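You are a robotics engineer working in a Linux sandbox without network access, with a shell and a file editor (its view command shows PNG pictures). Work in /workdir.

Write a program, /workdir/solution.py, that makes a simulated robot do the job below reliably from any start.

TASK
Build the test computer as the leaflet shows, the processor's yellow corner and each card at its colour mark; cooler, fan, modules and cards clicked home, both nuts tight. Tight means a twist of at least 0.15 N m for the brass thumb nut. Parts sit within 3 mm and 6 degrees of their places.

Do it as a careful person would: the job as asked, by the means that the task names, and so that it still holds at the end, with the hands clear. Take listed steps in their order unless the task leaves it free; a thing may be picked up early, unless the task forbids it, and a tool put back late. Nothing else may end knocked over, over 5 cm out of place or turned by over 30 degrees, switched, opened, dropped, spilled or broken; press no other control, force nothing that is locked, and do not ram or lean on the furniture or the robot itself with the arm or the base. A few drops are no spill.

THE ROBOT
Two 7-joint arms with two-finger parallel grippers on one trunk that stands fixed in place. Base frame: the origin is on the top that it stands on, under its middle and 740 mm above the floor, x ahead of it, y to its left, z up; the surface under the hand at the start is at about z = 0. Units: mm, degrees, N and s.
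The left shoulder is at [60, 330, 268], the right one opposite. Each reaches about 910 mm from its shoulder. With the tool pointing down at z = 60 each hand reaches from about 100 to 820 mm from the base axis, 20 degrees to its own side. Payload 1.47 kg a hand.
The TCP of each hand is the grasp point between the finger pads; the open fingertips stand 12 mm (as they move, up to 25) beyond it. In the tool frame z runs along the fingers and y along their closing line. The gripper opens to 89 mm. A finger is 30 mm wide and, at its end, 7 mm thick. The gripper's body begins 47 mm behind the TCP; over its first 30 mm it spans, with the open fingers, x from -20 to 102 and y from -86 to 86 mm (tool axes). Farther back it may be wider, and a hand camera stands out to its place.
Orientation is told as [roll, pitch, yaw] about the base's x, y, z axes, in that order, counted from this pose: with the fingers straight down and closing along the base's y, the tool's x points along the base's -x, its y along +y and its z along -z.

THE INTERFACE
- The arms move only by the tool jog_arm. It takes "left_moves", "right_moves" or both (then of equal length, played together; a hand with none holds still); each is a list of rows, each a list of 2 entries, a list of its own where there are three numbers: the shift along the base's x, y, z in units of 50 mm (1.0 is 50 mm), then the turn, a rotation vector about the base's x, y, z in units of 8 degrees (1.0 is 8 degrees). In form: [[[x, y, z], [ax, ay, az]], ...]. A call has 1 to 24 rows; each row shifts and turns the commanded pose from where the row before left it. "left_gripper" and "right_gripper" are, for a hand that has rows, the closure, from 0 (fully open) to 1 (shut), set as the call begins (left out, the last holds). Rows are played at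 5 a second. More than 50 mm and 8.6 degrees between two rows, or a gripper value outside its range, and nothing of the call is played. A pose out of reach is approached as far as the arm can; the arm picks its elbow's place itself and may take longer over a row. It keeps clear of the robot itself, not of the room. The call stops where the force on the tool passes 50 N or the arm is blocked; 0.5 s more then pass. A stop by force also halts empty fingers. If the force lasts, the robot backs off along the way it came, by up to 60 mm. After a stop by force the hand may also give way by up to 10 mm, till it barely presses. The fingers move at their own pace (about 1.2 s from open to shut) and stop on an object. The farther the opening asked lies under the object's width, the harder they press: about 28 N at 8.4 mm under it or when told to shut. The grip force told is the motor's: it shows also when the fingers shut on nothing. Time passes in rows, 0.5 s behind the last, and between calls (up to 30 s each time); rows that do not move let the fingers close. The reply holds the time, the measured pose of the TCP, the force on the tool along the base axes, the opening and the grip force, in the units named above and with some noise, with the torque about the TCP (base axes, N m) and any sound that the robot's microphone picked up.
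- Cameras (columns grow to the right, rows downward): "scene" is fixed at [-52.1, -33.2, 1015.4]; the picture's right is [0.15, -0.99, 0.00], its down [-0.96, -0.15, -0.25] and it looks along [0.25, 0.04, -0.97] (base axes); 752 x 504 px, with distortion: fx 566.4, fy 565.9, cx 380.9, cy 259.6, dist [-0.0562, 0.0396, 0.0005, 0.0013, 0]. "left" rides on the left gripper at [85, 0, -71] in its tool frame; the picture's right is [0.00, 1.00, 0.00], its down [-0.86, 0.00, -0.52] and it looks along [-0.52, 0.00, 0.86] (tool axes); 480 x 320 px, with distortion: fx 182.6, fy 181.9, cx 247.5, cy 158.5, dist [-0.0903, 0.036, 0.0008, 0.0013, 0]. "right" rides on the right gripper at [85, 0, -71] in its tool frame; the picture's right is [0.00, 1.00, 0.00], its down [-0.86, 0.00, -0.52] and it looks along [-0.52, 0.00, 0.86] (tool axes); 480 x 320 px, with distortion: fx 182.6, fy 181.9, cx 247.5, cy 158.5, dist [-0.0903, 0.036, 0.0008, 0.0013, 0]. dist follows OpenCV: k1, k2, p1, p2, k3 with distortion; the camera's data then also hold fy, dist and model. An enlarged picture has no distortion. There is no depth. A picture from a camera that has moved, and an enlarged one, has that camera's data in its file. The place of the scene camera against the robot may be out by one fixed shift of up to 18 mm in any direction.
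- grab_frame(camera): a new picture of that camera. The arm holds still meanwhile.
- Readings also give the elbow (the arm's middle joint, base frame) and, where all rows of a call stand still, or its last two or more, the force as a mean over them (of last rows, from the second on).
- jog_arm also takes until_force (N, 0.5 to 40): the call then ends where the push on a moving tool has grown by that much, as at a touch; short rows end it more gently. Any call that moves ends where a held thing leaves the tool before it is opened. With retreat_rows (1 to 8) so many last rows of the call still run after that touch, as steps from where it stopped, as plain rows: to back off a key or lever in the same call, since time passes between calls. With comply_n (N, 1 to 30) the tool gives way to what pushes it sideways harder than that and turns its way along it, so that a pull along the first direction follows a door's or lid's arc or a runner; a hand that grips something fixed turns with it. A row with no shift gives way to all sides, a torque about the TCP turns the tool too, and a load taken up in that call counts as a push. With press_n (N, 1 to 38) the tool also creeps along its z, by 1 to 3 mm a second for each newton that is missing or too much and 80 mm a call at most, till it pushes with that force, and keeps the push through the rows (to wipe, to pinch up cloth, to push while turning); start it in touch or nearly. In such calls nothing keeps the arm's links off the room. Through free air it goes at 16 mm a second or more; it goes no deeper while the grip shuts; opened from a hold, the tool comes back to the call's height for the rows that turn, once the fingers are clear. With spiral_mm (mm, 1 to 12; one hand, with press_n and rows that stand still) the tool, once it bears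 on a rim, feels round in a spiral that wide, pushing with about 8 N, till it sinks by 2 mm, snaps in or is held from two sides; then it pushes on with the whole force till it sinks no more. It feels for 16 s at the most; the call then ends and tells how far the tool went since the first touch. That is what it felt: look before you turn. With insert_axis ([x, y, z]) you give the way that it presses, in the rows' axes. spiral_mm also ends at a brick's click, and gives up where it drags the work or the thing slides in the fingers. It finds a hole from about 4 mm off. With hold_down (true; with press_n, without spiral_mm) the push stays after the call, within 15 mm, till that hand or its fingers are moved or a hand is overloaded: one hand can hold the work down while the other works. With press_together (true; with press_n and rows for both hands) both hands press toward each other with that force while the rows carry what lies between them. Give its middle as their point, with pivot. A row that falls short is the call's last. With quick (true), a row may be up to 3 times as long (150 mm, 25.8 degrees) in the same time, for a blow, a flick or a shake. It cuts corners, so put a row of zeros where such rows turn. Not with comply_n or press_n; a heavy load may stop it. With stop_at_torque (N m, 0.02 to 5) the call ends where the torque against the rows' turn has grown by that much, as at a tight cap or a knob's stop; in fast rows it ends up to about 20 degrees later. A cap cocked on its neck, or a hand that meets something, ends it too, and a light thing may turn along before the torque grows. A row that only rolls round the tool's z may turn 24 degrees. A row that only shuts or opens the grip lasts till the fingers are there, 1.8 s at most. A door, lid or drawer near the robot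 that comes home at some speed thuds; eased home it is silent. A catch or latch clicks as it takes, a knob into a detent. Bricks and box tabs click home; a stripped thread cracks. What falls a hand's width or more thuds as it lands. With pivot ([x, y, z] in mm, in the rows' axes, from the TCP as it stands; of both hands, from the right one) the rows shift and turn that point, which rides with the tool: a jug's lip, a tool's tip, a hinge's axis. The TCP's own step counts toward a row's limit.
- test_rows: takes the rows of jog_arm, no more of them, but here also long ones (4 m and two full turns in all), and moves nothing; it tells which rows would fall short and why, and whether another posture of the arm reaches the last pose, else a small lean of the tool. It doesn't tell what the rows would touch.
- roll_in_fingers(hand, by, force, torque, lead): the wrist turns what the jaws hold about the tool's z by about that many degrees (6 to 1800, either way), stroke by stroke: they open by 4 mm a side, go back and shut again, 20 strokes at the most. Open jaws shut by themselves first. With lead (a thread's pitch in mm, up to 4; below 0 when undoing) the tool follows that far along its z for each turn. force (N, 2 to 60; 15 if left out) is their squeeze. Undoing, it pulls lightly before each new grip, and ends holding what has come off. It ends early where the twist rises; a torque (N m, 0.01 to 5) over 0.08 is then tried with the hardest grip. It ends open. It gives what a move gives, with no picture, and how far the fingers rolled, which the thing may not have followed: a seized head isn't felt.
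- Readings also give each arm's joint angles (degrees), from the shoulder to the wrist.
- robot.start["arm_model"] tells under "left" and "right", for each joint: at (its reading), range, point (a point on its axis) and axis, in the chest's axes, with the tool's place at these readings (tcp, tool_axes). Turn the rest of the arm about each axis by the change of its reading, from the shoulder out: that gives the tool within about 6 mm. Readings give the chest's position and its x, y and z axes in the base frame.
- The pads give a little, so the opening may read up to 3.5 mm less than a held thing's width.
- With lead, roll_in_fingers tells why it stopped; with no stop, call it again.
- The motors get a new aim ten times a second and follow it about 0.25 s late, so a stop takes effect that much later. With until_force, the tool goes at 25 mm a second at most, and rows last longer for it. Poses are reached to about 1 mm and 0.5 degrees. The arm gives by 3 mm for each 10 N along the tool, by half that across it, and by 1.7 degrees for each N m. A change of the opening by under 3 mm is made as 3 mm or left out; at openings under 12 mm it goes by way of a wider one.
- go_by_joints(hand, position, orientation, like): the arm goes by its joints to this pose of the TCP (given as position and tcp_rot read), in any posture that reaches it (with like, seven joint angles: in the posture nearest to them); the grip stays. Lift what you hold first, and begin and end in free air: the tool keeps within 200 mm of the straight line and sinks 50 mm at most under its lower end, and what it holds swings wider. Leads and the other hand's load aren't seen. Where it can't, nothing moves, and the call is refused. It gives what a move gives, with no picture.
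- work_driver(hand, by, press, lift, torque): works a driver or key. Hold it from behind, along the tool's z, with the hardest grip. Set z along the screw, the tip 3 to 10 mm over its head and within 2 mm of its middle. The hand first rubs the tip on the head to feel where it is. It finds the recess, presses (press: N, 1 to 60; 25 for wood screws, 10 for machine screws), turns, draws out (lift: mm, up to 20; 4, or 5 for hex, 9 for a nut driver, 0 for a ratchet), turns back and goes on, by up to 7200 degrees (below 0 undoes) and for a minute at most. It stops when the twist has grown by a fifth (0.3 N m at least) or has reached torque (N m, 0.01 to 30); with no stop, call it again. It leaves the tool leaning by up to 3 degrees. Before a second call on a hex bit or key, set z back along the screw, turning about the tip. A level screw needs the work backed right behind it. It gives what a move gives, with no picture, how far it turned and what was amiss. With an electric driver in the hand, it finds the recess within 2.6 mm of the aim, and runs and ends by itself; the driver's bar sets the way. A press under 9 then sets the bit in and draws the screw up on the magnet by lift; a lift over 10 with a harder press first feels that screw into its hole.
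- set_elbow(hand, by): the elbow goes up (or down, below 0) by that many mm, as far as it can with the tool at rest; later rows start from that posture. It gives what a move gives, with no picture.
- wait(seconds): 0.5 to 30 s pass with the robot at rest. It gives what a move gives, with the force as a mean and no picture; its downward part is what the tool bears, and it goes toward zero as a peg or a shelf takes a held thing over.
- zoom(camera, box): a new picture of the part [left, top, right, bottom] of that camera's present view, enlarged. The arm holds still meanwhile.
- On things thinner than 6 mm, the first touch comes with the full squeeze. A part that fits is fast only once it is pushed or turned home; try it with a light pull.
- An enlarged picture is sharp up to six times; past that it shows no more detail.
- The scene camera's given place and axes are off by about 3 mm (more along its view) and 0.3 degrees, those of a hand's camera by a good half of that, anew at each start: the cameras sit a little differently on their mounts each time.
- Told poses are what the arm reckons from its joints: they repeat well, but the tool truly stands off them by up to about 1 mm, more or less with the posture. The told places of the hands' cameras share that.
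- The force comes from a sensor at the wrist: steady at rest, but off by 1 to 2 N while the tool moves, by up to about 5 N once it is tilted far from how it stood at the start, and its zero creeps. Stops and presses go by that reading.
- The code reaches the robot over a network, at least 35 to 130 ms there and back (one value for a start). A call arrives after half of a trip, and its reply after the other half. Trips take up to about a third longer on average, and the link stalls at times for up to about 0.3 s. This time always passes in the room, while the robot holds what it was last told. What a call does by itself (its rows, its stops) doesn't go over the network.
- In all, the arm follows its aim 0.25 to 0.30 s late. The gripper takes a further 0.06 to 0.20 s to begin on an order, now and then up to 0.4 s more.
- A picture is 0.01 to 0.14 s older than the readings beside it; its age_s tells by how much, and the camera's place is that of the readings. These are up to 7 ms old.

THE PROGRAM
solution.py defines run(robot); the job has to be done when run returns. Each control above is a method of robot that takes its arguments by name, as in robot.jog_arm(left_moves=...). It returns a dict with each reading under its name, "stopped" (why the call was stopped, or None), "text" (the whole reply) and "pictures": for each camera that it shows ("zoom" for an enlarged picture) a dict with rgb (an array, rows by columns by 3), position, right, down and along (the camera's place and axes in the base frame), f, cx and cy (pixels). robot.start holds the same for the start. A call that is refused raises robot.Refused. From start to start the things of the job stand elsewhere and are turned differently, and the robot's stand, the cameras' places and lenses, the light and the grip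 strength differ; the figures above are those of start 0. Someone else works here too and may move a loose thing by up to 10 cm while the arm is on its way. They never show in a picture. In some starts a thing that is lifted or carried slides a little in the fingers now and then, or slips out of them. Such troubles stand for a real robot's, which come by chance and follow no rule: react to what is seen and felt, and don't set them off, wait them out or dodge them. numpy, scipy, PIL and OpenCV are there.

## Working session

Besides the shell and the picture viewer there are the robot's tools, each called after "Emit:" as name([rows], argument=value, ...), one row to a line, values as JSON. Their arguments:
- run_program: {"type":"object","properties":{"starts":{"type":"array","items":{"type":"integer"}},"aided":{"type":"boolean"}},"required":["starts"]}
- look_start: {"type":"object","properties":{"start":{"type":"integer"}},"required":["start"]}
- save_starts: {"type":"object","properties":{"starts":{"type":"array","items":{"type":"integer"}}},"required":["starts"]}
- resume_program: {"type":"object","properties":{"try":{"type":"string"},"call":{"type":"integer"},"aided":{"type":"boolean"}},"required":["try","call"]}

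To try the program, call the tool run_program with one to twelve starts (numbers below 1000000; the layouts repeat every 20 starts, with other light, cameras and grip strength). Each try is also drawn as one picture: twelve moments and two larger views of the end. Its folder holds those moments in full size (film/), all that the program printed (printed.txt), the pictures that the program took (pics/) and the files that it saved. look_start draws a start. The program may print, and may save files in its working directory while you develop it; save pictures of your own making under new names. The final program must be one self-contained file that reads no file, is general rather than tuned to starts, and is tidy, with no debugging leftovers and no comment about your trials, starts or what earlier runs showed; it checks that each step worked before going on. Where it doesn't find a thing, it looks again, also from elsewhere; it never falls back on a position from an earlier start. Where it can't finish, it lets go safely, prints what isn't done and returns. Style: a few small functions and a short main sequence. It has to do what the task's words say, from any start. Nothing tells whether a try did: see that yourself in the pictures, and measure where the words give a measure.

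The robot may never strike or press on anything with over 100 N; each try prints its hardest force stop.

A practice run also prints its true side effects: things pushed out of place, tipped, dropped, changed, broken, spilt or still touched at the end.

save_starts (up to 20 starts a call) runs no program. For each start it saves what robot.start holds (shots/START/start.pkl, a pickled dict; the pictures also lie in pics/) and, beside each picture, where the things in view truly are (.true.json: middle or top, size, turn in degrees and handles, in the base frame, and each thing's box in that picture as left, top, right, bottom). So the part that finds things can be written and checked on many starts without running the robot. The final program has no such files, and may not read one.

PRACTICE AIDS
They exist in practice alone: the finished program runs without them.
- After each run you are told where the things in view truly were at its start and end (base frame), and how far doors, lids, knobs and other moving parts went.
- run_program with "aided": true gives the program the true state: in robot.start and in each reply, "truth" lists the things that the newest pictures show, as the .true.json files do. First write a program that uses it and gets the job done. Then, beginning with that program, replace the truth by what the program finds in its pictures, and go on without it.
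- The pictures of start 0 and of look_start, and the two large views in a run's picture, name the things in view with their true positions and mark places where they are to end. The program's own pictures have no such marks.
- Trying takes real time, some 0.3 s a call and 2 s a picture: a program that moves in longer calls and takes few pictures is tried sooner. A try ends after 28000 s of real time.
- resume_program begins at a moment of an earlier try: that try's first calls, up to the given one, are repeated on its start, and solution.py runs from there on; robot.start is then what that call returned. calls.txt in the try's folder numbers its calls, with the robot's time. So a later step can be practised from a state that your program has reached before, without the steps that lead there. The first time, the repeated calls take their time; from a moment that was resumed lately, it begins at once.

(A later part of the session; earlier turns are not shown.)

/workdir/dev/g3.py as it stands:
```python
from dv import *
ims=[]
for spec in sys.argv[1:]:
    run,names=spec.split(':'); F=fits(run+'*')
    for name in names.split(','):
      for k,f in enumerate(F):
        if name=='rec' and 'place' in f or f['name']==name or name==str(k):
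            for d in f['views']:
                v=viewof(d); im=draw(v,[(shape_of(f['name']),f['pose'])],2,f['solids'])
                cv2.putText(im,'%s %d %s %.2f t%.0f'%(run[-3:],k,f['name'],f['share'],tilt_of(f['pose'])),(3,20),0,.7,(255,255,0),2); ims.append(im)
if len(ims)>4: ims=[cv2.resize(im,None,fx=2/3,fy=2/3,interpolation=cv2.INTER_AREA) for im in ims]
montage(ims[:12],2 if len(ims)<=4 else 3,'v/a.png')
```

```bash
cd /workdir; export PYTHONPATH=$PYTHONPATH:dev; for s in 240 245 247; do echo "=== $s"; grep -v "^  #\|^  fit#" runs/059_start$s/printed.txt | cut -c1-150 | head -120; done
```

```text
=== 240
== - start call 0
  rec#45 FAN 0.02 x1 [ 234. -249.   42.] tilt 89
  rec#46 FAN 0.71 x1 [ 269. -114.   15.] tilt 1
  rec#47 COOLER 0.08 x1 [ 323. -192.   57.] tilt 109
  rec#48 COOLER 0.43 x1 [ 155. -105.   28.] tilt 0
  rec#49 NUT 0.91 x1 [ 263. -365.   15.] tilt 47
  rec#50 NUT 0.85 x1 [ 202. -327.   14.] tilt 2
  * surveyed s32 []
== 0 processor call 32
  * pick left tilt 0.0 tool tilt 0.0 mid [-0.    0.   18.72]
  * DROP l70
processor: dropped on purpose
  rec#67 PROCESSOR 0.77 x1 [ 250. -189.   20.] tilt 16
  * surveyed s74 []
  rec#68 PROCESSOR 0.81 x2 [ 248. -186.   22.] tilt 18
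  * pick right tilt 18.27 tool tilt 27.23 mid [ 2.53 -0.   21.19]
  * edge [1.14 0.11 2.4 ] [-0.6  0.   1.1]
  * lay [ 402.01 -401.16   27.44] tool tilt 10.0 part tilt 1.05 margin 22.31
  rec#71 PROCESSOR 0.34 x2 [ 400. -398.    4.] tilt 1
  rec#72 PROCESSOR 0.34 x2 [ 400. -398.    4.] tilt 2
  * pick right tilt 0.0 tool tilt 0.0 mid [-0.    0.   20.72]
  * edge [0.34 0.08 1.51] [-0.1  0.4  0.3]
  * seat 15.0 0.0
processor: the right hand met something
  rec#89 PROCESSOR 0.71 x1 [175.  44.  30.] tilt 8
  * surveyed s152 []
  rec#90 PROCESSOR 0.64 x2 [173.  45.  28.] tilt 6
  * pick left tilt 0.0 tool tilt 0.0 mid [-0.    0.   18.72]
processor: the fingers missed it
  rec#107 PROCESSOR 0.64 x1 [176.  40.  31.] tilt 6
  * surveyed s200 []
  rec#108 PROCESSOR 0.68 x2 [175.  38.  28.] tilt 6
  * pick left tilt 0.0 tool tilt 0.0 mid [-0.    0.   20.72]
processor: the fingers missed it
  rec#125 PROCESSOR 0.56 x1 [180.  35.  29.] tilt 5
  * surveyed s250 []
  * check [-0.26 -7.37  2.54] 2.14 -1.65
  * push right [ -0.07 -12.37   0.  ] tool tilt 0.0 z 4.87
  * pushed [-0.9  0.8 -0.3]
  * check [  0.75 -10.14   1.82] 2.96 -4.66
  * push right [ -0.08 -15.14   0.  ] tool tilt 0.01 z 5.57
  * pushed [-0.1 -6.1  1.6]
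  * check [ 1.38 -9.2   2.94] 2.85 -7.18
  * push right [ -0.05 -14.2    0.  ] tool tilt 0.01 z 5.53
  * pushed [-0.1 -7.6  1.2]
  * check [ 1.09 -7.99  1.87] 3.48 -6.6
  * push right [ -0.06 -12.99   0.  ] tool tilt 0.01 z 6.05
  * pushed [-0.2 -5.2  2.2]
  * check [ 1.31 -7.86  1.99] 3.46 -7.74
  * push right [ -0.04 -12.86   0.  ] tool tilt 0.01 z 6.05
  * pushed [  0.2 -11.2   1.7]
processor: it does not sit right
== 1 cooler call 338
  rec#136 COOLER 0.47 x2 [ 153. -102.   23.] tilt 1
  * pick left tilt 0.0 tool tilt 0.0 mid [-0.    0.   11.51]
  * DROP l60
cooler: dropped on purpose
  rec#153 COOLER 0.33 x1 [ 160. -105.   36.] tilt 20
  rec#154 COOLER 0.08 x1 [ 220. -199.   35.] tilt 169
  rec#155 COOLER 0.35 x1 [ 155. -100.   28.] tilt 19
  * surveyed s395 []
  rec#156 COOLER 0.49 x2 [153. -98.  23.] tilt 21
  * pick left tilt 20.51 tool tilt 22.7 mid [ 1.52  0.   13.9 ]
  * seat 35.0 180.0
  * touch 3.27
  * press 0 [-0.51 -0.04  3.3 ]
  * seat 35.0 180.0
  * touch 3.82
  * pressed [ 0.43  0.17 -3.39] [ 1.5 -3.5  2.8]
  * press 0 [ 0.02  0.08 -2.75]
  * lay [ 399.79 -396.     40.92] tool tilt 30.0 part tilt 20.55 margin 29.45
cooler: it did not go in
  rec#183 COOLER 0.45 x1 [ 392. -392.   27.] tilt 20
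  * surveyed s505 []
  rec#184 COOLER 0.51 x2 [ 390. -392.   23.] tilt 20
  * pick left tilt 19.76 tool tilt 27.95 mid [-0.84 -0.   24.81]
  * seat 33.08 180.0
  * touch 7.89
  * pressed [-0.05 -1.7  -3.31] [ 1.7 -1.   2.8]
  * press 0 [-3.7  -1.2   3.88]
  * seat 33.55 180.0
  * touch 7.47
  * pressed [ 0.04 -1.17 -2.53] [-0.3  0.7  2.6]
  * press 0 [-2.27 -1.69  3.02]
  * lay [ 399.84 -390.35   44.18] tool tilt 30.0 part tilt 9.37 margin 34.93
cooler: it did not go in
  rec#215 COOLER 0.32 x1 [ 412. -404.   45.] tilt 100
  rec#216 COOLER 0.36 x1 [ 411. -404.   42.] tilt 98
  * surveyed s616 []
  rec#217 COOLER 0.30 x2 [ 406. -394.   22.] tilt 21
  rec#218 COOLER 0.30 x2 [ 406. -394.   22.] tilt 21
  * pick right tilt 20.79 tool tilt 20.79 mid [-0.    0.   11.51]
  * seat 29.95 0.0
  * touch 2.92
  * press 0 [-0.34 -0.17 -1.61]
  * seat 29.49 0.0
  * touch 5.83
  * pressed [-0.38 -0.09 -3.12] [-1.1 -0.1  6.2]
  * press 0 [-0.34 -0.58 -1.82]
  * lay [ 400.62 -399.27   34.81] tool tilt 0.0 part tilt 1.85 margin 19.6
cooler: it did not go in
  rec#251 COOLER 0.72 x1 [ 401. -399.   28.] tilt 4
  * surveyed s727 []
  rec#252 COOLER 0.33 x2 [ 400. -399.   23.] tilt 0
  rec#253 COOLER 0.33 x2 [ 400. -399.   23.] tilt 0
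  * pick right tilt 0.0 tool tilt 10.0 mid [ 1.52  0.   13.9 ]
  * seat 35.0 180.0
  * touch 2.88
  * press 0 [-1.01 -0.11  5.32]
  * seat 35.0 180.0
  * touch 3.12
  * press 0 [-0.3  -0.09 -1.38]
  * lay [ 403.31 -397.9    29.62] tool tilt 10.0 part tilt 0.63 margin 32.15
cooler: it did not go in
RESULT [0, 1] real 1451 cpu 424 zoo 278/143 go_ 131/173 jog 387/446 wai 24/11                                                                         
=== 245
== - start call 0
  rec#43 NUT 0.36 x1 [ 253. -275.   16.] tilt 2
  rec#44 NUT 0.55 x1 [ 170. -311.   18.] tilt 91
  * surveyed s28 []
== 0 processor call 28
  * pick right tilt 0.01 tool tilt 0.01 mid [-0.    0.   18.72]
  * seat 15.0 0.0
  * DROP t0.95
processor: dropped on purpose
  rec#61 PROCESSOR 0.00 x1 [320.  33.  37.] tilt 22
  rec#62 PROCESSOR 0.00 x1 [ 282. -143.   34.] tilt 154
  rec#63 PROCESSOR 0.59 x1 [260.  23.  22.] tilt 174
  * surveyed s71 []
  rec#64 PROCESSOR 0.60 x2 [259.  23.  22.] tilt 174
  * pick left tilt 174.39 tool tilt 32.14 mid [32.64 -0.   12.29]
processor: the fingers missed it
  rec#81 PROCESSOR 0.59 x1 [264.  18.  21.] tilt 175
  * surveyed s117 []
  rec#82 PROCESSOR 0.58 x2 [264.  18.  22.] tilt 175
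  * pick left tilt 174.84 tool tilt 20.47 mid [10.8   0.08 22.63]
  * edge [1.09 0.01 1.42] [0.2 0.4 2.6]
  * lay [ 398.86 -387.71   24.58] tool tilt 70.0 part tilt 92.42 margin 22.0
  rec#85 PROCESSOR 0.64 x2 [ 439. -411.    3.] tilt 180
  * pick right tilt 179.53 tool tilt 24.27 mid [25.75 -0.   17.65]
  * edge [ 0.72 -0.15  2.12] [ 0.6  0.  -0.2]
  * lay [140.     6.03  25.94] tool tilt 65.0 part tilt 90.93 margin 14.69
  rec#88 PROCESSOR 0.58 x2 [140. -42.   3.] tilt 180
  * pick left tilt 179.6 tool tilt 23.57 mid [18.06 -0.   21.08]
  * edge [ 0.94 -0.46  1.91] [ 0.2 -0.7  0.6]
  * lay [ 398.14 -387.38   24.58] tool tilt 70.0 part tilt 86.16 margin 22.0
  rec#91 PROCESSOR 0.56 x2 [ 443. -411.    7.] tilt 178
  * pick right tilt 178.33 tool tilt 16.91 mid [25.64  0.   18.7 ]
  * edge [ 1.1  -0.29  2.21] [-0.4  0.6  0.7]
  * lay [140.     6.64  25.94] tool tilt 65.0 part tilt 96.43 margin 14.21
  rec#94 PROCESSOR 0.53 x2 [141. -40.   2.] tilt 180
  * pick left tilt 180.0 tool tilt 21.42 mid [20.5 -0.  20.2]
  * edge [ 0.93 -0.27  1.79] [-0.2 -0.5  0. ]
processor: it cannot be got into a good grip
  * surveyed s294 []
  * lay [ 398.25 -387.44   24.58] tool tilt 70.0 part tilt 88.36 margin 22.0
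  rec#111 PROCESSOR 0.68 x2 [ 439. -406.    3.] tilt 180
  * pick right tilt 179.6 tool tilt 23.22 mid [19.69 -0.   20.49]
  * edge [1.1  0.19 2.14] [0.2 1.2 1. ]
  * lay [140.     5.83  25.94] tool tilt 65.0 part tilt 91.73 margin 14.8
  rec#114 PROCESSOR 0.57 x2 [143. -41.   3.] tilt 178
  * pick left tilt 177.91 tool tilt 23.39 mid [19.44 -0.01 20.09]
  * edge [ 1.32 -0.15  1.39] [-0.1 -0.8  0.4]
  * lay [ 398.11 -387.37   24.58] tool tilt 70.0 part tilt 84.81 margin 22.0
  rec#117 PROCESSOR 0.57 x2 [ 444. -409.    7.] tilt 178
  * pick right tilt 178.21 tool tilt 15.06 mid [27.07  0.   18.64]
  * edge [ 0.74 -0.3   2.98] [-0.2  1.  -0.1]
  * lay [140.     6.44  25.94] tool tilt 65.0 part tilt 98.16 margin 14.42
  rec#120 PROCESSOR 0.52 x2 [135. -52.   5.] tilt 176
  * pick right tilt 175.95 tool tilt 54.31 mid [-20.58   0.    13.8 ]
  * edge [-1.6   0.22  0.65] [-0.5  1.   0. ]
  * lay [ 383.82 -400.     29.87] tool tilt 30.0 part tilt 99.69 margin 32.04
processor: it cannot be got into a good grip
  rec#137 PROCESSOR 0.78 x1 [ 344. -398.   18.] tilt 175
  * surveyed s460 []
  rec#138 PROCESSOR 0.79 x2 [ 340. -399.    3.] tilt 178
  * pick right tilt 178.35 tool tilt 20.36 mid [20.23  0.   20.44]
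  * edge [0.71 0.6  2.23] [-0.8  1.1  0.8]
  * lay [140.     5.9   25.94] tool tilt 65.0 part tilt 93.42 margin 14.87
  rec#141 PROCESSOR 0.73 x2 [138. -41.   2.] tilt 179
  * pick right tilt 178.73 tool tilt 27.43 mid [15.24  0.   22.03]
  * edge [ 1.47 -0.34  1.83] [-0.2  1.2 -0.3]
  * lay [140.     5.26  25.94] tool tilt 65.0 part tilt 86.31 margin 15.39
  rec#144 PROCESSOR 0.66 x2 [142. -44.   3.] tilt 174
  * pick right tilt 174.06 tool tilt 55.75 mid [-24.52  -0.     8.52]
  * edge [-2.65  0.16  1.76] [-1.   1.2  0.1]
  * lay [ 383.15 -400.     29.87] tool tilt 30.0 part tilt 100.19 margin 32.04
  rec#147 PROCESSOR 0.56 x2 [ 337. -399.    3.] tilt 178
  * pick right tilt 177.92 tool tilt 29.2 mid [33.04  0.   12.23]
  * edge [0.74 0.46 0.93] [-2.   1.3  1.2]
processor: the fingers missed it
RESULT [0] real 1015 cpu 273 zoo 180/85 go_ 152/177 jog 253/250 wai 13/6                                                                              
=== 247
== - start call 0
  rec#44 NUT 0.36 x1 [ 272. -245.   16.] tilt 3
  rec#45 NUT 0.42 x1 [ 208. -235.   16.] tilt 3
  * surveyed s27 []
== 0 processor call 27
  * pick right tilt 0.01 tool tilt 0.01 mid [-0.    0.   18.72]
  * seat 15.0 0.0
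  * touch 6.89
  * check [ 0.3  -0.24 -0.09] 0.68 0.04
== 1 cooler call 70
  * pick right tilt 0.01 tool tilt 0.01 mid [-0.    0.   11.51]
  * seat 35.0 0.0
  * DROP t0.9
cooler: dropped on purpose
  rec#74 COOLER 0.56 x1 [169.  81.  44.] tilt 18
  * surveyed s113 []
  rec#75 COOLER 0.43 x2 [170.  81.  43.] tilt 17
  * pick left tilt 17.31 tool tilt 16.7 mid [24.38  0.   10.81]
  * lay [ 360.   -351.79   29.68] tool tilt 20.0 part tilt 2.11 margin 29.51
  rec#78 COOLER 0.36 x2 [ 359. -379.   24.] tilt 1
  * pick right tilt 0.0 tool tilt 0.0 mid [-0.    0.   11.51]
  * seat 35.0 0.0
  * touch 2.23
  * press 1 [ 0.57  0.17 -0.83]
== 2 fan call 197
  * pick right tilt 0.04 tool tilt 0.04 mid [-0.    0.   18.32]
  * seat 35.0 0.0
  * DROP t0.9
fan: dropped on purpose
  rec#103 FAN 0.23 x1 [190.  99.  50.] tilt 95
  rec#104 FAN 0.02 x1 [ 281. -182.   41.] tilt 94
  rec#105 FAN 0.09 x1 [483. 284.  35.] tilt 82
  rec#106 FAN 0.31 x1 [490. 158.  39.] tilt 113
  rec#107 FAN 0.26 x1 [200.  51.  39.] tilt 148
  rec#108 FAN 0.25 x1 [500.  -6.  44.] tilt 121
  rec#109 FAN 0.19 x1 [191. 102.  52.] tilt 100
  rec#110 FAN 0.24 x1 [180. 125.  34.] tilt 167
  rec#111 FAN 0.18 x1 [ 475. -518.   48.] tilt 72
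  rec#112 FAN 0.05 x1 [ 279. -156.   33.] tilt 150
  * surveyed s249 []
  rec#113 FAN 0.04 x2 [518. 172.  31.] tilt 75
  rec#114 FAN 0.02 x2 [520. 218.  31.] tilt 64
fan: it is not where it was
  rec#127 FAN 0.31 x1 [491. 158.  39.] tilt 113
  rec#128 FAN 0.30 x1 [491. 156.  37.] tilt 113
  rec#129 FAN 0.15 x1 [484. 282.  48.] tilt 115
  rec#130 FAN 0.17 x1 [495.  34.  38.] tilt 125
  rec#131 FAN 0.03 x1 [ 287. -169.   40.] tilt 131
  rec#132 FAN 0.22 x1 [500.  -6.  46.] tilt 119
  rec#133 FAN 0.20 x1 [206.  58.  38.] tilt 145
  rec#134 FAN 0.27 x1 [486. 146.  45.] tilt 80
  rec#135 FAN 0.21 x1 [190.  99.  51.] tilt 94
  rec#136 FAN 0.22 x1 [ 499. -521.   39.] tilt 108
  * surveyed s286 []
  rec#137 FAN 0.03 x2 [ 471. -516.   26.] tilt 128
  rec#138 FAN 0.02 x2 [ 443. -513.   30.] tilt 126
fan: it is not where it was
  rec#151 FAN 0.24 x1 [ 514. -522.   36.] tilt 106
  rec#152 FAN 0.12 x1 [ 461. -523.   33.] tilt 107
  rec#153 FAN 0.02 x1 [ 281. -182.   40.] tilt 93
  rec#154 FAN 0.05 x1 [ 279. -156.   33.] tilt 149
  rec#155 FAN 0.15 x1 [202.  56.  37.] tilt 160
  rec#156 FAN 0.20 x1 [190. 101.  52.] tilt 96
  rec#157 FAN 0.26 x1 [184. 110.  41.] tilt 146
  * surveyed s319 []
  rec#158 FAN 0.06 x2 [225. 105.  64.] tilt 81
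  rec#159 FAN 0.17 x2 [122. 154.  60.] tilt 54
  * pick right tilt 53.73 tool tilt 15.67 mid [9.93 0.   7.82]
fan: it is not where it was
  rec#173 FAN 0.31 x1 [123. 198.  48.] tilt 106
  rec#174 FAN 0.10 x1 [483. 286.  43.] tilt 74
  rec#175 FAN 0.29 x1 [204.  55.  37.] tilt 148
  rec#176 FAN 0.02 x1 [ 280. -182.   40.] tilt 93
  rec#177 FAN 0.31 x1 [490. 158.  39.] tilt 113
  rec#178 FAN 0.17 x1 [495.  32.  38.] tilt 127
  rec#179 FAN 0.29 x1 [190.  95.  52.] tilt 83
  rec#180 FAN 0.21 x1 [176. 137.  23.] tilt 178
  rec#181 FAN 0.18 x1 [500.  -6.  48.] tilt 116
  rec#182 FAN 0.05 x1 [ 279. -157.   32.] tilt 150
  * surveyed s364 []
  rec#183 FAN 0.08 x2 [ 98. 197.  28.] tilt 2
  rec#184 FAN 0.07 x2 [117. 191.  56.] tilt 86
fan: it is not where it was
RESULT [2] real 1029 cpu 451 zoo 181/140 go_ 72/84 jog 112/102 wai 16/24                                                                              
```

```bash
cd /workdir; export PYTHONPATH=$PYTHONPATH:dev; awk '/rec#72/,/rec#90/' runs/059_start240/printed.txt | cut -c1-170 | grep -v "fit#\(7[6-9]\|8[0-8]\) [A-OQ-Z]" | head -70; python3 dev/g3.py 059_start240:72,74,76,78,79,90,108
```

```text
  rec#72 PROCESSOR 0.34 x2 [ 400. -398.    4.] tilt 2
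  #111 262s go_ r  p[420.6, -348.5, 360.8] r[0.5, -0.2, -134.0] F[0.3, 0.2, -1.0] g88.7/0 [5, -23, -6, 117, -3, 85, -46] 
  #112 264s go_ r  p[345.2, -350.2, 500.2] r[0.2, 0.1, -179.9] F[0.1, 0.5, -0.9] g88.7/0 [14, -27, -11, 96, -5, 111, 3] 
  * pick right tilt 0.0 tool tilt 0.0 mid [-0.    0.   20.72]
  #115 266s go_ r  p[418.1, -364.8, 339.7] r[0.4, -0.3, -148.9] F[0.1, -0.1, -0.5] g88.7/0 [2, -23, -6, 121, -3, 82, -34] 
  #116 267s go_ r  p[399.8, -398.4, 168.3] r[-0.2, 0.2, -120.1] F[0.2, 0.0, -0.5] g88.7/0 [-10, -19, -1, 147, 0, 53, -71] 
  #117 270s jog r {'gripper': 0.38} p[400.0, -398.2, 168.6] r[0.2, -0.1, -120.1] F[-0.1, 0.2, -0.6] g54.7/0  
  fit#73 PROCESSOR 0.98 [ 0.4  -0.06  0.01  0.    0.    0.05]
  #119 276s jog r {'force': 8} p[400.8, -398.5, 38.4] r[0.2, -0.1, -120.1] F[-0.2, 0.0, -0.5] g54.7/0  
  fit#74 PROCESSOR 0.84 [ 0.13 -0.01  0.4   0.52 -0.16  0.02]
  #121 278s jog r {'force': 8} p[400.8, -398.4, 38.4] r[0.2, -0.1, -120.1] F[-0.1, 0.0, -0.4] g54.7/0  
  #122 279s jog r {'force': 6} p[400.5, -398.5, 27.7] r[0.2, -0.1, -120.1] F[0.2, 0.2, -0.5] g54.7/0  
  #123 281s jog r {'force': 4} p[400.4, -398.4, 21.9] r[0.1, -0.1, -120.1] F[-0.1, 0.4, 0.3] g55.3/0  stopped in row 5 (right hand): the force on the tool changed by as m
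  * edge [0.34 0.08 1.51] [-0.1  0.4  0.3]
  #124 282s jog r  p[400.4, -398.4, 22.0] r[0.1, -0.1, -120.1] F[-0.1, 0.5, 0.0] g55.3/1  
  #125 285s jog r {'gripper': 1.0} p[401.1, -398.6, 23.5] r[0.0, 0.0, -120.1] F[-1.6, 0.7, 4.7] g44.8/27  
  #126 287s jog r  p[400.2, -398.7, 41.8] r[0.0, 0.0, -120.0] F[0.1, 0.4, -0.9] g44.8/26  
  #127 289s jog r  p[399.9, -398.4, 168.5] r[0.0, 0.0, -120.0] F[0.1, 0.2, -0.7] g44.8/27  
  * seat 15.0 0.0
  #128 292s go_ r  p[179.1, 27.6, 167.8] r[0.0, 0.0, 179.8] F[0.1, 0.2, -1.0] g44.8/27 [13, -24, 56, 140, 24, 56, 53] 
  #129 293s jog r  p[179.5, 52.6, 168.3] r[0.1, -0.2, 179.7] F[0.0, 0.2, -0.5] g29.5/1  heard: thud | stopped in row 3 (right hand): the held thing left the tool; the com
processor: the right hand met something
  #131 296s jog r {'gripper': 0.89} p[179.5, 52.6, 168.2] r[0.0, -0.1, 179.7] F[0.2, 0.1, -0.6] g10.1/0  
  #133 298s go_ l  p[344.9, 350.1, 500.1] r[0.0, -0.2, 179.8] F[0.4, -0.8, 0.0] g88.4/0 [55, -35, -30, 94, -19, 116, 21] 
  #134 300s go_ r  p[343.0, -75.0, 359.4] r[0.6, 3.2, -175.7] F[-0.2, 0.3, -0.6] g10.1/0 [12, -23, 24, 116, 7, 82, 30] 
  #135 302s go_ r  p[345.5, -349.9, 500.2] r[-0.1, 0.1, 179.9] F[-0.3, 0.2, -0.6] g10.1/0 [15, -27, -11, 96, -5, 111, 3] 
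  fit#75 CHASSIS 0.74 [-0.53 -0.57 -1.2  -0.   -0.01 -0.07]
  rec#89 PROCESSOR 0.71 x1 [175.  44.  30.] tilt 8
  * surveyed s152 []
  #153 318s go_ r  p[369.0, -97.4, 363.8] r[1.0, 0.2, -134.3] F[-0.4, 0.0, -0.5] g10.1/0 [42, -18, -4, 113, -2, 85, -7] 
  #154 320s go_ r  p[175.4, 74.7, 207.3] r[-0.1, -0.1, -90.1] F[-0.1, 0.1, -0.6] g10.1/0 [70, -8, 3, 129, 1, 59, -16] 
  #155 324s jog r {'gripper': 0.0} p[175.3, 75.4, 207.0] r[-0.1, -0.1, -90.2] F[-0.2, 0.0, -0.8] g88.7/0  
  #156 325s jog r  p[150.5, 76.0, 207.2] r[-0.1, 0.0, -90.1] F[-0.1, -0.1, -0.7] g88.7/0  
  #158 327s jog r  p[201.0, 75.7, 206.6] r[-0.1, 0.0, -90.2] F[-0.3, 0.0, -0.5] g88.7/0  
  rec#90 PROCESSOR 0.64 x2 [173.  45.  28.] tilt 6
```

View /workdir/v/a.png

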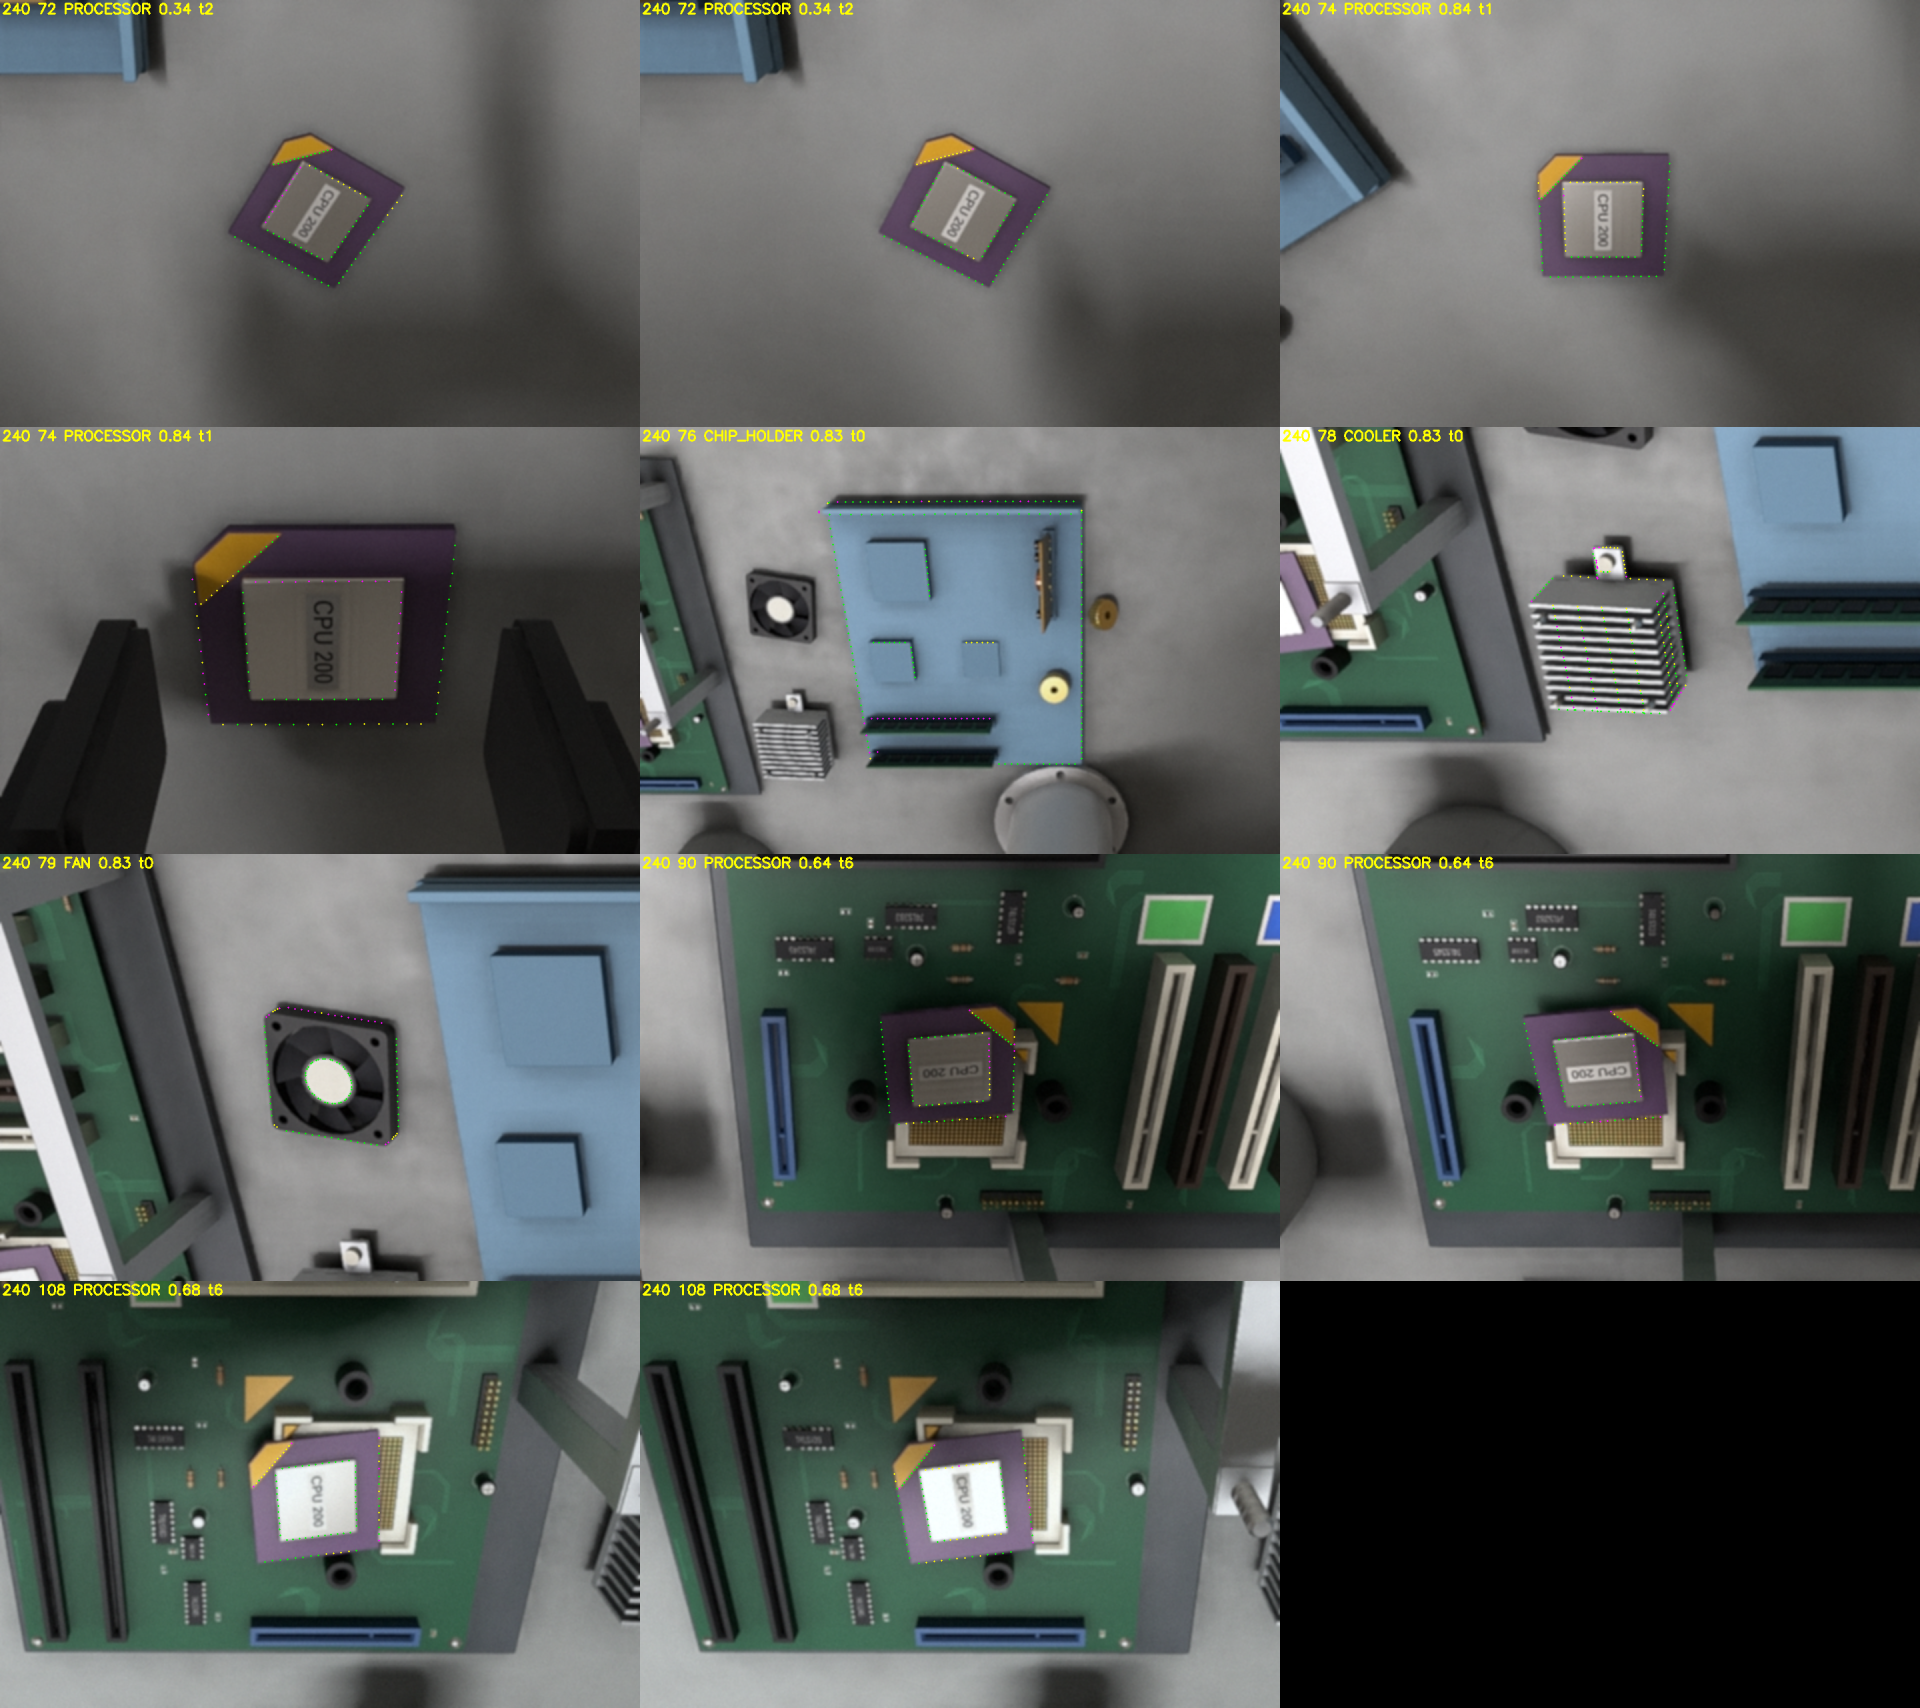

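```bash
cd /workdir; export PYTHONPATH=$PYTHONPATH:dev; awk '/rec#90/,/it does not sit right/' runs/059_start240/printed.txt | cut -c1-190 | grep -v "fit#[0-9]* [A-OQ-Z]" | grep -v " go_ " | head -75; grep -c . /dev/null; grep -B12 -A3 "^processor:" runs/0[345]*/printed.txt | grep "^runs.*processor:" | cut -c1-120
```

```text
  rec#90 PROCESSOR 0.64 x2 [173.  45.  28.] tilt 6
  * pick left tilt 0.0 tool tilt 0.0 mid [-0.    0.   18.72]
  #166 348s jog l {'gripper': 0.38} p[172.9, 45.5, 167.9] r[-0.1, 0.0, 5.0] F[0.9, -0.6, 0.1] g55.3/0  
  fit#91 PROCESSOR 0.79 [-0.92  0.05  0.03  0.   -0.   -0.56]
  #168 353s jog l {'force': 8} p[171.9, 44.9, 65.4] r[0.0, 0.1, 4.5] F[0.7, -0.9, 0.1] g55.3/0  
  fit#92 PROCESSOR 0.64 [-0.33 -0.14  0.66  0.24 -0.07 -0.07]
  #170 355s jog l {'force': 8} p[171.9, 44.8, 66.5] r[0.0, 0.1, 4.5] F[0.8, -0.5, 0.0] g55.3/0  
  #171 356s jog l {'force': 6} p[172.0, 44.8, 52.0] r[0.0, 0.1, 4.5] F[0.7, -0.5, -0.2] g55.3/0  
  #172 358s jog l {'force': 4} p[172.0, 44.9, 49.1] r[0.0, 0.1, 4.5] F[0.6, -0.7, 0.0] g55.3/0  
  #173 361s jog l {'gripper': 1.0} p[172.6, 43.2, 51.2] r[-0.3, 0.0, 4.6] F[0.4, 1.0, 5.8] g36.7/27  
processor: the fingers missed it
  #176 365s jog l {'gripper': 0.48} p[172.6, 43.1, 51.2] r[-0.3, 0.0, 4.6] F[0.5, -0.2, 0.0] g46.4/0  
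  #177 367s jog l  p[171.6, 45.4, 69.1] r[0.1, 0.2, 4.6] F[0.7, -0.4, -0.3] g46.4/0  
  #178 369s jog l  p[172.1, 45.4, 165.9] r[0.2, 0.2, 4.6] F[0.8, -0.2, -0.3] g46.4/0  
  #179 370s jog l  p[172.2, 42.3, 168.5] r[-0.1, -0.5, 4.1] F[0.9, -0.4, 0.0] g46.4/0  
  #180 372s jog l  p[172.8, 43.9, 168.3] r[-0.3, 0.0, 4.6] F[0.5, -0.2, -0.3] g46.4/0  
  rec#107 PROCESSOR 0.64 x1 [176.  40.  31.] tilt 6
  * surveyed s200 []
  #203 397s jog l {'gripper': 0.0} p[205.6, 39.0, 206.7] r[-0.1, 0.1, 179.8] F[0.2, -0.2, -0.1] g88.7/0  
  #204 398s jog l  p[205.4, 63.7, 206.6] r[-0.1, 0.1, 179.8] F[0.0, -0.4, 0.0] g88.7/0  
  #206 400s jog l  p[205.8, 13.6, 206.7] r[-0.1, 0.0, 179.8] F[0.1, -0.2, -0.2] g88.7/0  
  rec#108 PROCESSOR 0.68 x2 [175.  38.  28.] tilt 6
  * pick left tilt 0.0 tool tilt 0.0 mid [-0.    0.   20.72]
  #214 420s jog l {'gripper': 0.38} p[175.5, 37.9, 168.2] r[-0.1, -0.2, -175.1] F[0.4, -0.3, 0.2] g54.7/0  
  fit#109 PROCESSOR 0.73 [-0.02  0.15 -0.01  0.   -0.    0.23]
  #216 425s jog l {'force': 8} p[175.2, 38.1, 66.3] r[-0.1, -0.2, -175.1] F[0.2, -0.3, 0.2] g54.7/0  
  fit#110 PROCESSOR 0.60 [ 0.18 -0.04  0.31  0.17  0.06 -0.13]
  #218 427s jog l {'force': 8} p[175.2, 38.0, 66.4] r[0.0, -0.2, -175.1] F[0.2, -0.3, 0.2] g54.7/0  
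  #219 428s jog l {'force': 6} p[175.4, 37.8, 54.2] r[-0.1, -0.2, -175.1] F[0.2, -0.2, 0.2] g54.7/0  
  #220 430s jog l {'force': 6} p[176.3, 38.1, 53.4] r[-0.2, 0.3, -175.1] F[0.0, -0.7, 0.1] g54.7/0  
  #221 431s jog l {'force': 6} p[175.4, 37.9, 52.2] r[0.0, -0.2, -175.1] F[0.4, -0.3, 0.0] g54.7/0  
  #222 432s jog l {'force': 6} p[175.6, 37.7, 53.2] r[0.0, -0.2, -175.1] F[0.7, -0.5, -0.2] g54.7/0  
  #223 434s jog l {'force': 4} p[176.0, 37.5, 51.0] r[0.0, -0.2, -175.1] F[0.2, -0.6, -0.1] g54.7/0  
  #224 437s jog l {'gripper': 1.0} p[176.3, 42.7, 53.8] r[-0.8, -0.1, -175.8] F[-1.3, 17.9, 17.5] g32.4/28  
processor: the fingers missed it
  #227 441s jog l {'gripper': 0.52} p[176.2, 42.6, 53.5] r[-0.9, -0.1, -175.8] F[0.4, -0.2, -0.1] g41.9/0  
  #228 443s jog l  p[175.9, 37.5, 70.6] r[-0.4, 0.1, -175.3] F[0.3, -0.7, -0.2] g41.9/0  
  #229 445s jog l  p[176.1, 37.8, 165.9] r[-0.4, 0.1, -175.3] F[0.4, -0.8, 0.2] g41.9/0  
  #230 446s jog l  p[176.8, 41.6, 168.2] r[-0.7, -0.5, -175.8] F[-0.1, -0.4, -0.5] g41.9/0  
  rec#125 PROCESSOR 0.56 x1 [180.  35.  29.] tilt 5
  * surveyed s250 []
  #253 469s jog r {'gripper': 0.0} p[178.6, 27.5, 168.5] r[-0.1, 0.1, 179.7] F[-0.4, -0.2, -0.6] g88.7/0  
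  #254 470s jog r  p[178.4, 52.8, 168.4] r[-0.1, 0.1, 179.7] F[-0.1, -0.3, -0.5] g88.7/0  
  #257 472s jog r  p[177.9, 2.4, 168.8] r[-0.1, 0.1, 179.6] F[-0.1, -0.1, -0.3] g88.7/0  
  fit#127 PROCESSOR 0.81 [-0.87 -0.33 -0.57  1.67 -1.34  0.29]
  * check [-0.26 -7.37  2.54] 2.14 -1.65
  * push right [ -0.07 -12.37   0.  ] tool tilt 0.0 z 4.87
  #261 479s jog r {'gripper': 1.0} p[179.2, 57.7, 168.6] r[0.0, -0.2, 179.7] F[-0.2, -0.3, -0.3] g0.0/21  
  #262 484s jog r {'force': 6} p[179.2, 57.6, 64.5] r[0.0, -0.2, 179.7] F[-0.3, -0.5, -0.5] g0.0/20  
  #263 486s jog r {'force': 2.5} p[179.4, 58.6, 53.6] r[-0.1, -0.2, 179.7] F[-0.3, 1.1, 0.5] g0.0/20  
  #264 488s jog r {'force': 5} p[180.0, 56.6, 54.1] r[-0.2, -0.1, 179.6] F[0.2, -0.9, 0.8] g0.0/21  stopped in row 3 (right hand): the force on the tool changed by as much as was asked; the 
  #265 489s jog r  p[178.5, 59.4, 53.3] r[-0.2, -0.1, 179.6] F[0.0, -0.4, 0.6] g0.0/20  
  * pushed [-0.9  0.8 -0.3]
  #266 491s jog r  p[179.3, 59.5, 72.8] r[-0.3, -0.1, 179.6] F[-0.2, -0.2, -0.5] g0.0/21  
  #267 492s jog r  p[178.9, 59.0, 167.3] r[-0.3, -0.1, 179.6] F[-0.1, -0.3, -0.4] g0.0/20  
  #268 496s jog r {'gripper': 0.0} p[179.1, 59.4, 167.3] r[0.0, 0.1, 179.6] F[-0.2, 0.3, -0.6] g88.7/0  
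  #269 498s jog r  p[179.3, 84.4, 167.5] r[0.0, 0.1, 179.6] F[-0.3, -0.4, -0.1] g88.7/0  
  #272 499s jog r  p[178.7, 34.4, 167.5] r[0.0, 0.1, 179.6] F[-0.3, -0.2, -0.3] g88.7/0  
  fit#129 PROCESSOR 0.67 [-0.13  1.95 -0.72  0.56 -0.61 -3.  ]
  * check [  0.75 -10.14   1.82] 2.96 -4.66
  * push right [ -0.08 -15.14   0.  ] tool tilt 0.01 z 5.57
  #277 510s jog r {'gripper': 1.0} p[179.3, 60.5, 168.8] r[0.0, 0.0, -0.2] F[-0.6, -0.4, -0.3] g0.0/23  
  #278 515s jog r {'force': 6} p[179.3, 60.0, 64.3] r[0.0, 0.0, -0.2] F[-0.5, -0.1, -0.6] g0.0/23  
  #279 517s jog r {'force': 2.5} p[179.6, 60.4, 53.3] r[0.0, 0.0, -0.2] F[-0.3, -0.1, 0.7] g0.0/23  
  #280 519s jog r {'force': 5} p[179.6, 51.7, 54.9] r[0.2, 0.1, -0.3] F[0.2, -1.9, 5.1] g0.0/23  stopped in row 6 (right hand): the force on the tool changed by as much as was asked; the com
  #281 520s jog r  p[179.5, 54.3, 54.9] r[0.1, 0.1, -0.3] F[0.2, -2.4, 6.3] g0.0/23  
  * pushed [-0.1 -6.1  1.6]
  #282 522s jog r  p[179.3, 54.7, 72.7] r[0.3, 0.0, -0.2] F[-0.4, 0.0, -0.8] g0.0/22  
  #283 524s jog r  p[179.3, 54.7, 166.0] r[0.3, 0.0, -0.2] F[-0.2, -0.1, -0.6] g0.0/22  
  #284 528s jog r {'gripper': 0.0} p[179.4, 54.7, 166.0] r[0.2, 0.0, -0.2] F[0.0, -0.1, -0.6] g88.7/0  
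  #285 529s jog r  p[179.0, 30.3, 165.8] r[0.3, 0.0, -0.2] F[0.0, -0.2, -0.2] g88.7/0  
  #288 531s jog r  p[179.6, 80.0, 165.8] r[0.1, 0.1, -0.3] F[-0.4, -0.5, -0.4] g88.7/0  
  fit#131 PROCESSOR 0.82 [-0.52  5.15  1.12  0.42  0.76 -2.51]
  * check [ 1.38 -9.2   2.94] 2.85 -7.18
  * push right [ -0.05 -14.2    0.  ] tool tilt 0.01 z 5.53
0
runs/030_start40/printed.txt:processor: the fingers missed it
runs/030_start40/printed.txt:processor: the fingers missed it
runs/042_start40/printed.txt:processor: it does not sit right
runs/042_start40/printed.txt:processor: the fingers missed it
runs/042_start40/printed.txt:processor: no hand can take it to its place
runs/042_start40/printed.txt:processor: it is not where it was
runs/042_start40/printed.txt:processor: no hand can take it to its place
runs/042_start40/printed.txt:processor: it is not where it was
runs/042_start40/printed.txt:processor: no hand can take it to its place
runs/043_start47/printed.txt:processor: the chip holder is not to be seen
runs/043_start47/printed.txt:processor: the chip holder is not to be seen
runs/043_start47/printed.txt:processor: the chip holder is not to be seen
runs/043_start47/printed.txt:processor: the chip holder is not to be seen
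runs/043_start47/printed.txt:processor: the chip holder is not to be seen
runs/043_start47/printed.txt:processor: the chip holder is not to be seen
runs/043_start47/printed.txt:processor: the chip holder is not to be seen
runs/048_start62/printed.txt:processor: dropped on purpose
runs/048_start65/printed.txt:processor: dropped on purpose
runs/048_start65/printed.txt:processor: the fingers missed it
runs/048_start65/printed.txt:processor: no hand can get at it
runs/048_start65/printed.txt:processor: it is not where it was
runs/048_start65/printed.txt:processor: the right arm was stopped on its way
runs/048_start65/printed.txt:processor: it is not where it was
runs/048_start65/printed.txt:processor: the right arm has no free way
runs/048_start65/printed.txt:processor: it is not where it was
runs/048_start65/printed.txt:processor: it is not where it was
runs/048_start65/printed.txt:processor: no hand can get at it
runs/048_start65/printed.txt:processor: it is not where it was
runs/048_start65/printed.txt:processor: no hand can get at it
runs/048_start67/printed.txt:processor: dropped on purpose
runs/048_start67/printed.txt:processor: it is not where it was
runs/048_start67/printed.txt:processor: it is not where it was
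runs/048_start67/printed.txt:processor: the right arm was stopped on its way
runs/048_start67/printed.txt:processor: it is not where it was
runs/048_start67/printed.txt:processor: it is not where it was
runs/048_start67/printed.txt:processor: the right arm has no free way
runs/048_start67/printed.txt:processor: the right hand met something
runs/048_start67/printed.txt:processor: it is not where it was
runs/048_start67/printed.txt:processor: it is not where it was
runs/048_start67/printed.txt:processor: the right arm was stopped on its way
runs/048_start67/printed.txt:processor: the right hand was held up
runs/051_start160/printed.txt:processor: dropped on purpose
runs/051_start161/printed.txt:processor: dropped on purpose
runs/051_start166/printed.txt:processor: dropped on purpose
runs/051_start166/printed.txt:processor: the fingers missed it
runs/051_start166/printed.txt:processor: the right arm was stopped on its way
runs/051_start166/printed.txt:processor: it cannot be got into a good grip
runs/051_start166/printed.txt:processor: the fingers missed it
runs/051_start166/printed.txt:processor: it slipped out
runs/051_start166/printed.txt:processor: the fingers missed it
runs/051_start169/printed.txt:processor: dropped on purpose
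runs/052_start205/printed.txt:processor: it is not where it was
runs/052_start205/printed.txt:processor: the chassis is not where it was
runs/052_start205/printed.txt:processor: the chassis is not where it was
runs/052_start205/printed.txt:processor: the chassis is not where it was
runs/052_start205/printed.txt:processor: the chassis is not where it was
runs/052_start205/printed.txt:processor: the chassis is not where it was
runs/052_start205/printed.txt:processor: the chassis is not where it was
runs/052_start205/printed.txt:processor: the chassis is not where it was
runs/052_start205/printed.txt:processor: the chassis is not where it was
runs/052_start205/printed.txt:processor: the chassis is not where it was
runs/052_start205/printed.txt:processor: the chassis is not where it was
runs/052_start205/printed.txt:processor: the chassis is not where it was
runs/052_start205/printed.txt:processor: the chassis is not where it was
runs/052_start205/printed.txt:processor: the chassis is not where it was
runs/052_start205/printed.txt:processor: the chassis is not where it was
runs/052_start205/printed.txt:processor: the chassis is not where it was
runs/052_start205/printed.txt:processor: the right hand met something
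runs/052_start205/printed.txt:processor: the chassis is not where it was
runs/052_start205/printed.txt:processor: the chassis is not where it was
runs/052_start205/printed.txt:processor: the chassis is not where it was
runs/059_start226/printed.txt:processor: dropped on purpose
runs/059_start226/printed.txt:processor: the fingers missed it
runs/059_start229/printed.txt:processor: no hand can get at it
runs/059_start240/printed.txt:processor: dropped on purpose
runs/059_start240/printed.txt:processor: the right hand met something
runs/059_start240/printed.txt:processor: the fingers missed it
runs/059_start240/printed.txt:processor: the fingers missed it
runs/059_start240/printed.txt:processor: it does not sit right
runs/059_start243/printed.txt:processor: dropped on purpose
runs/059_start243/printed.txt:processor: the left hand met something
runs/059_start245/printed.txt:processor: dropped on purpose
runs/059_start245/printed.txt:processor: the fingers missed it
runs/059_start245/printed.txt:processor: it cannot be got into a good grip
runs/059_start245/printed.txt:processor: it cannot be got into a good grip
runs/059_start245/printed.txt:processor: the fingers missed it
runs/059_start253/printed.txt:processor: dropped on purpose
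```

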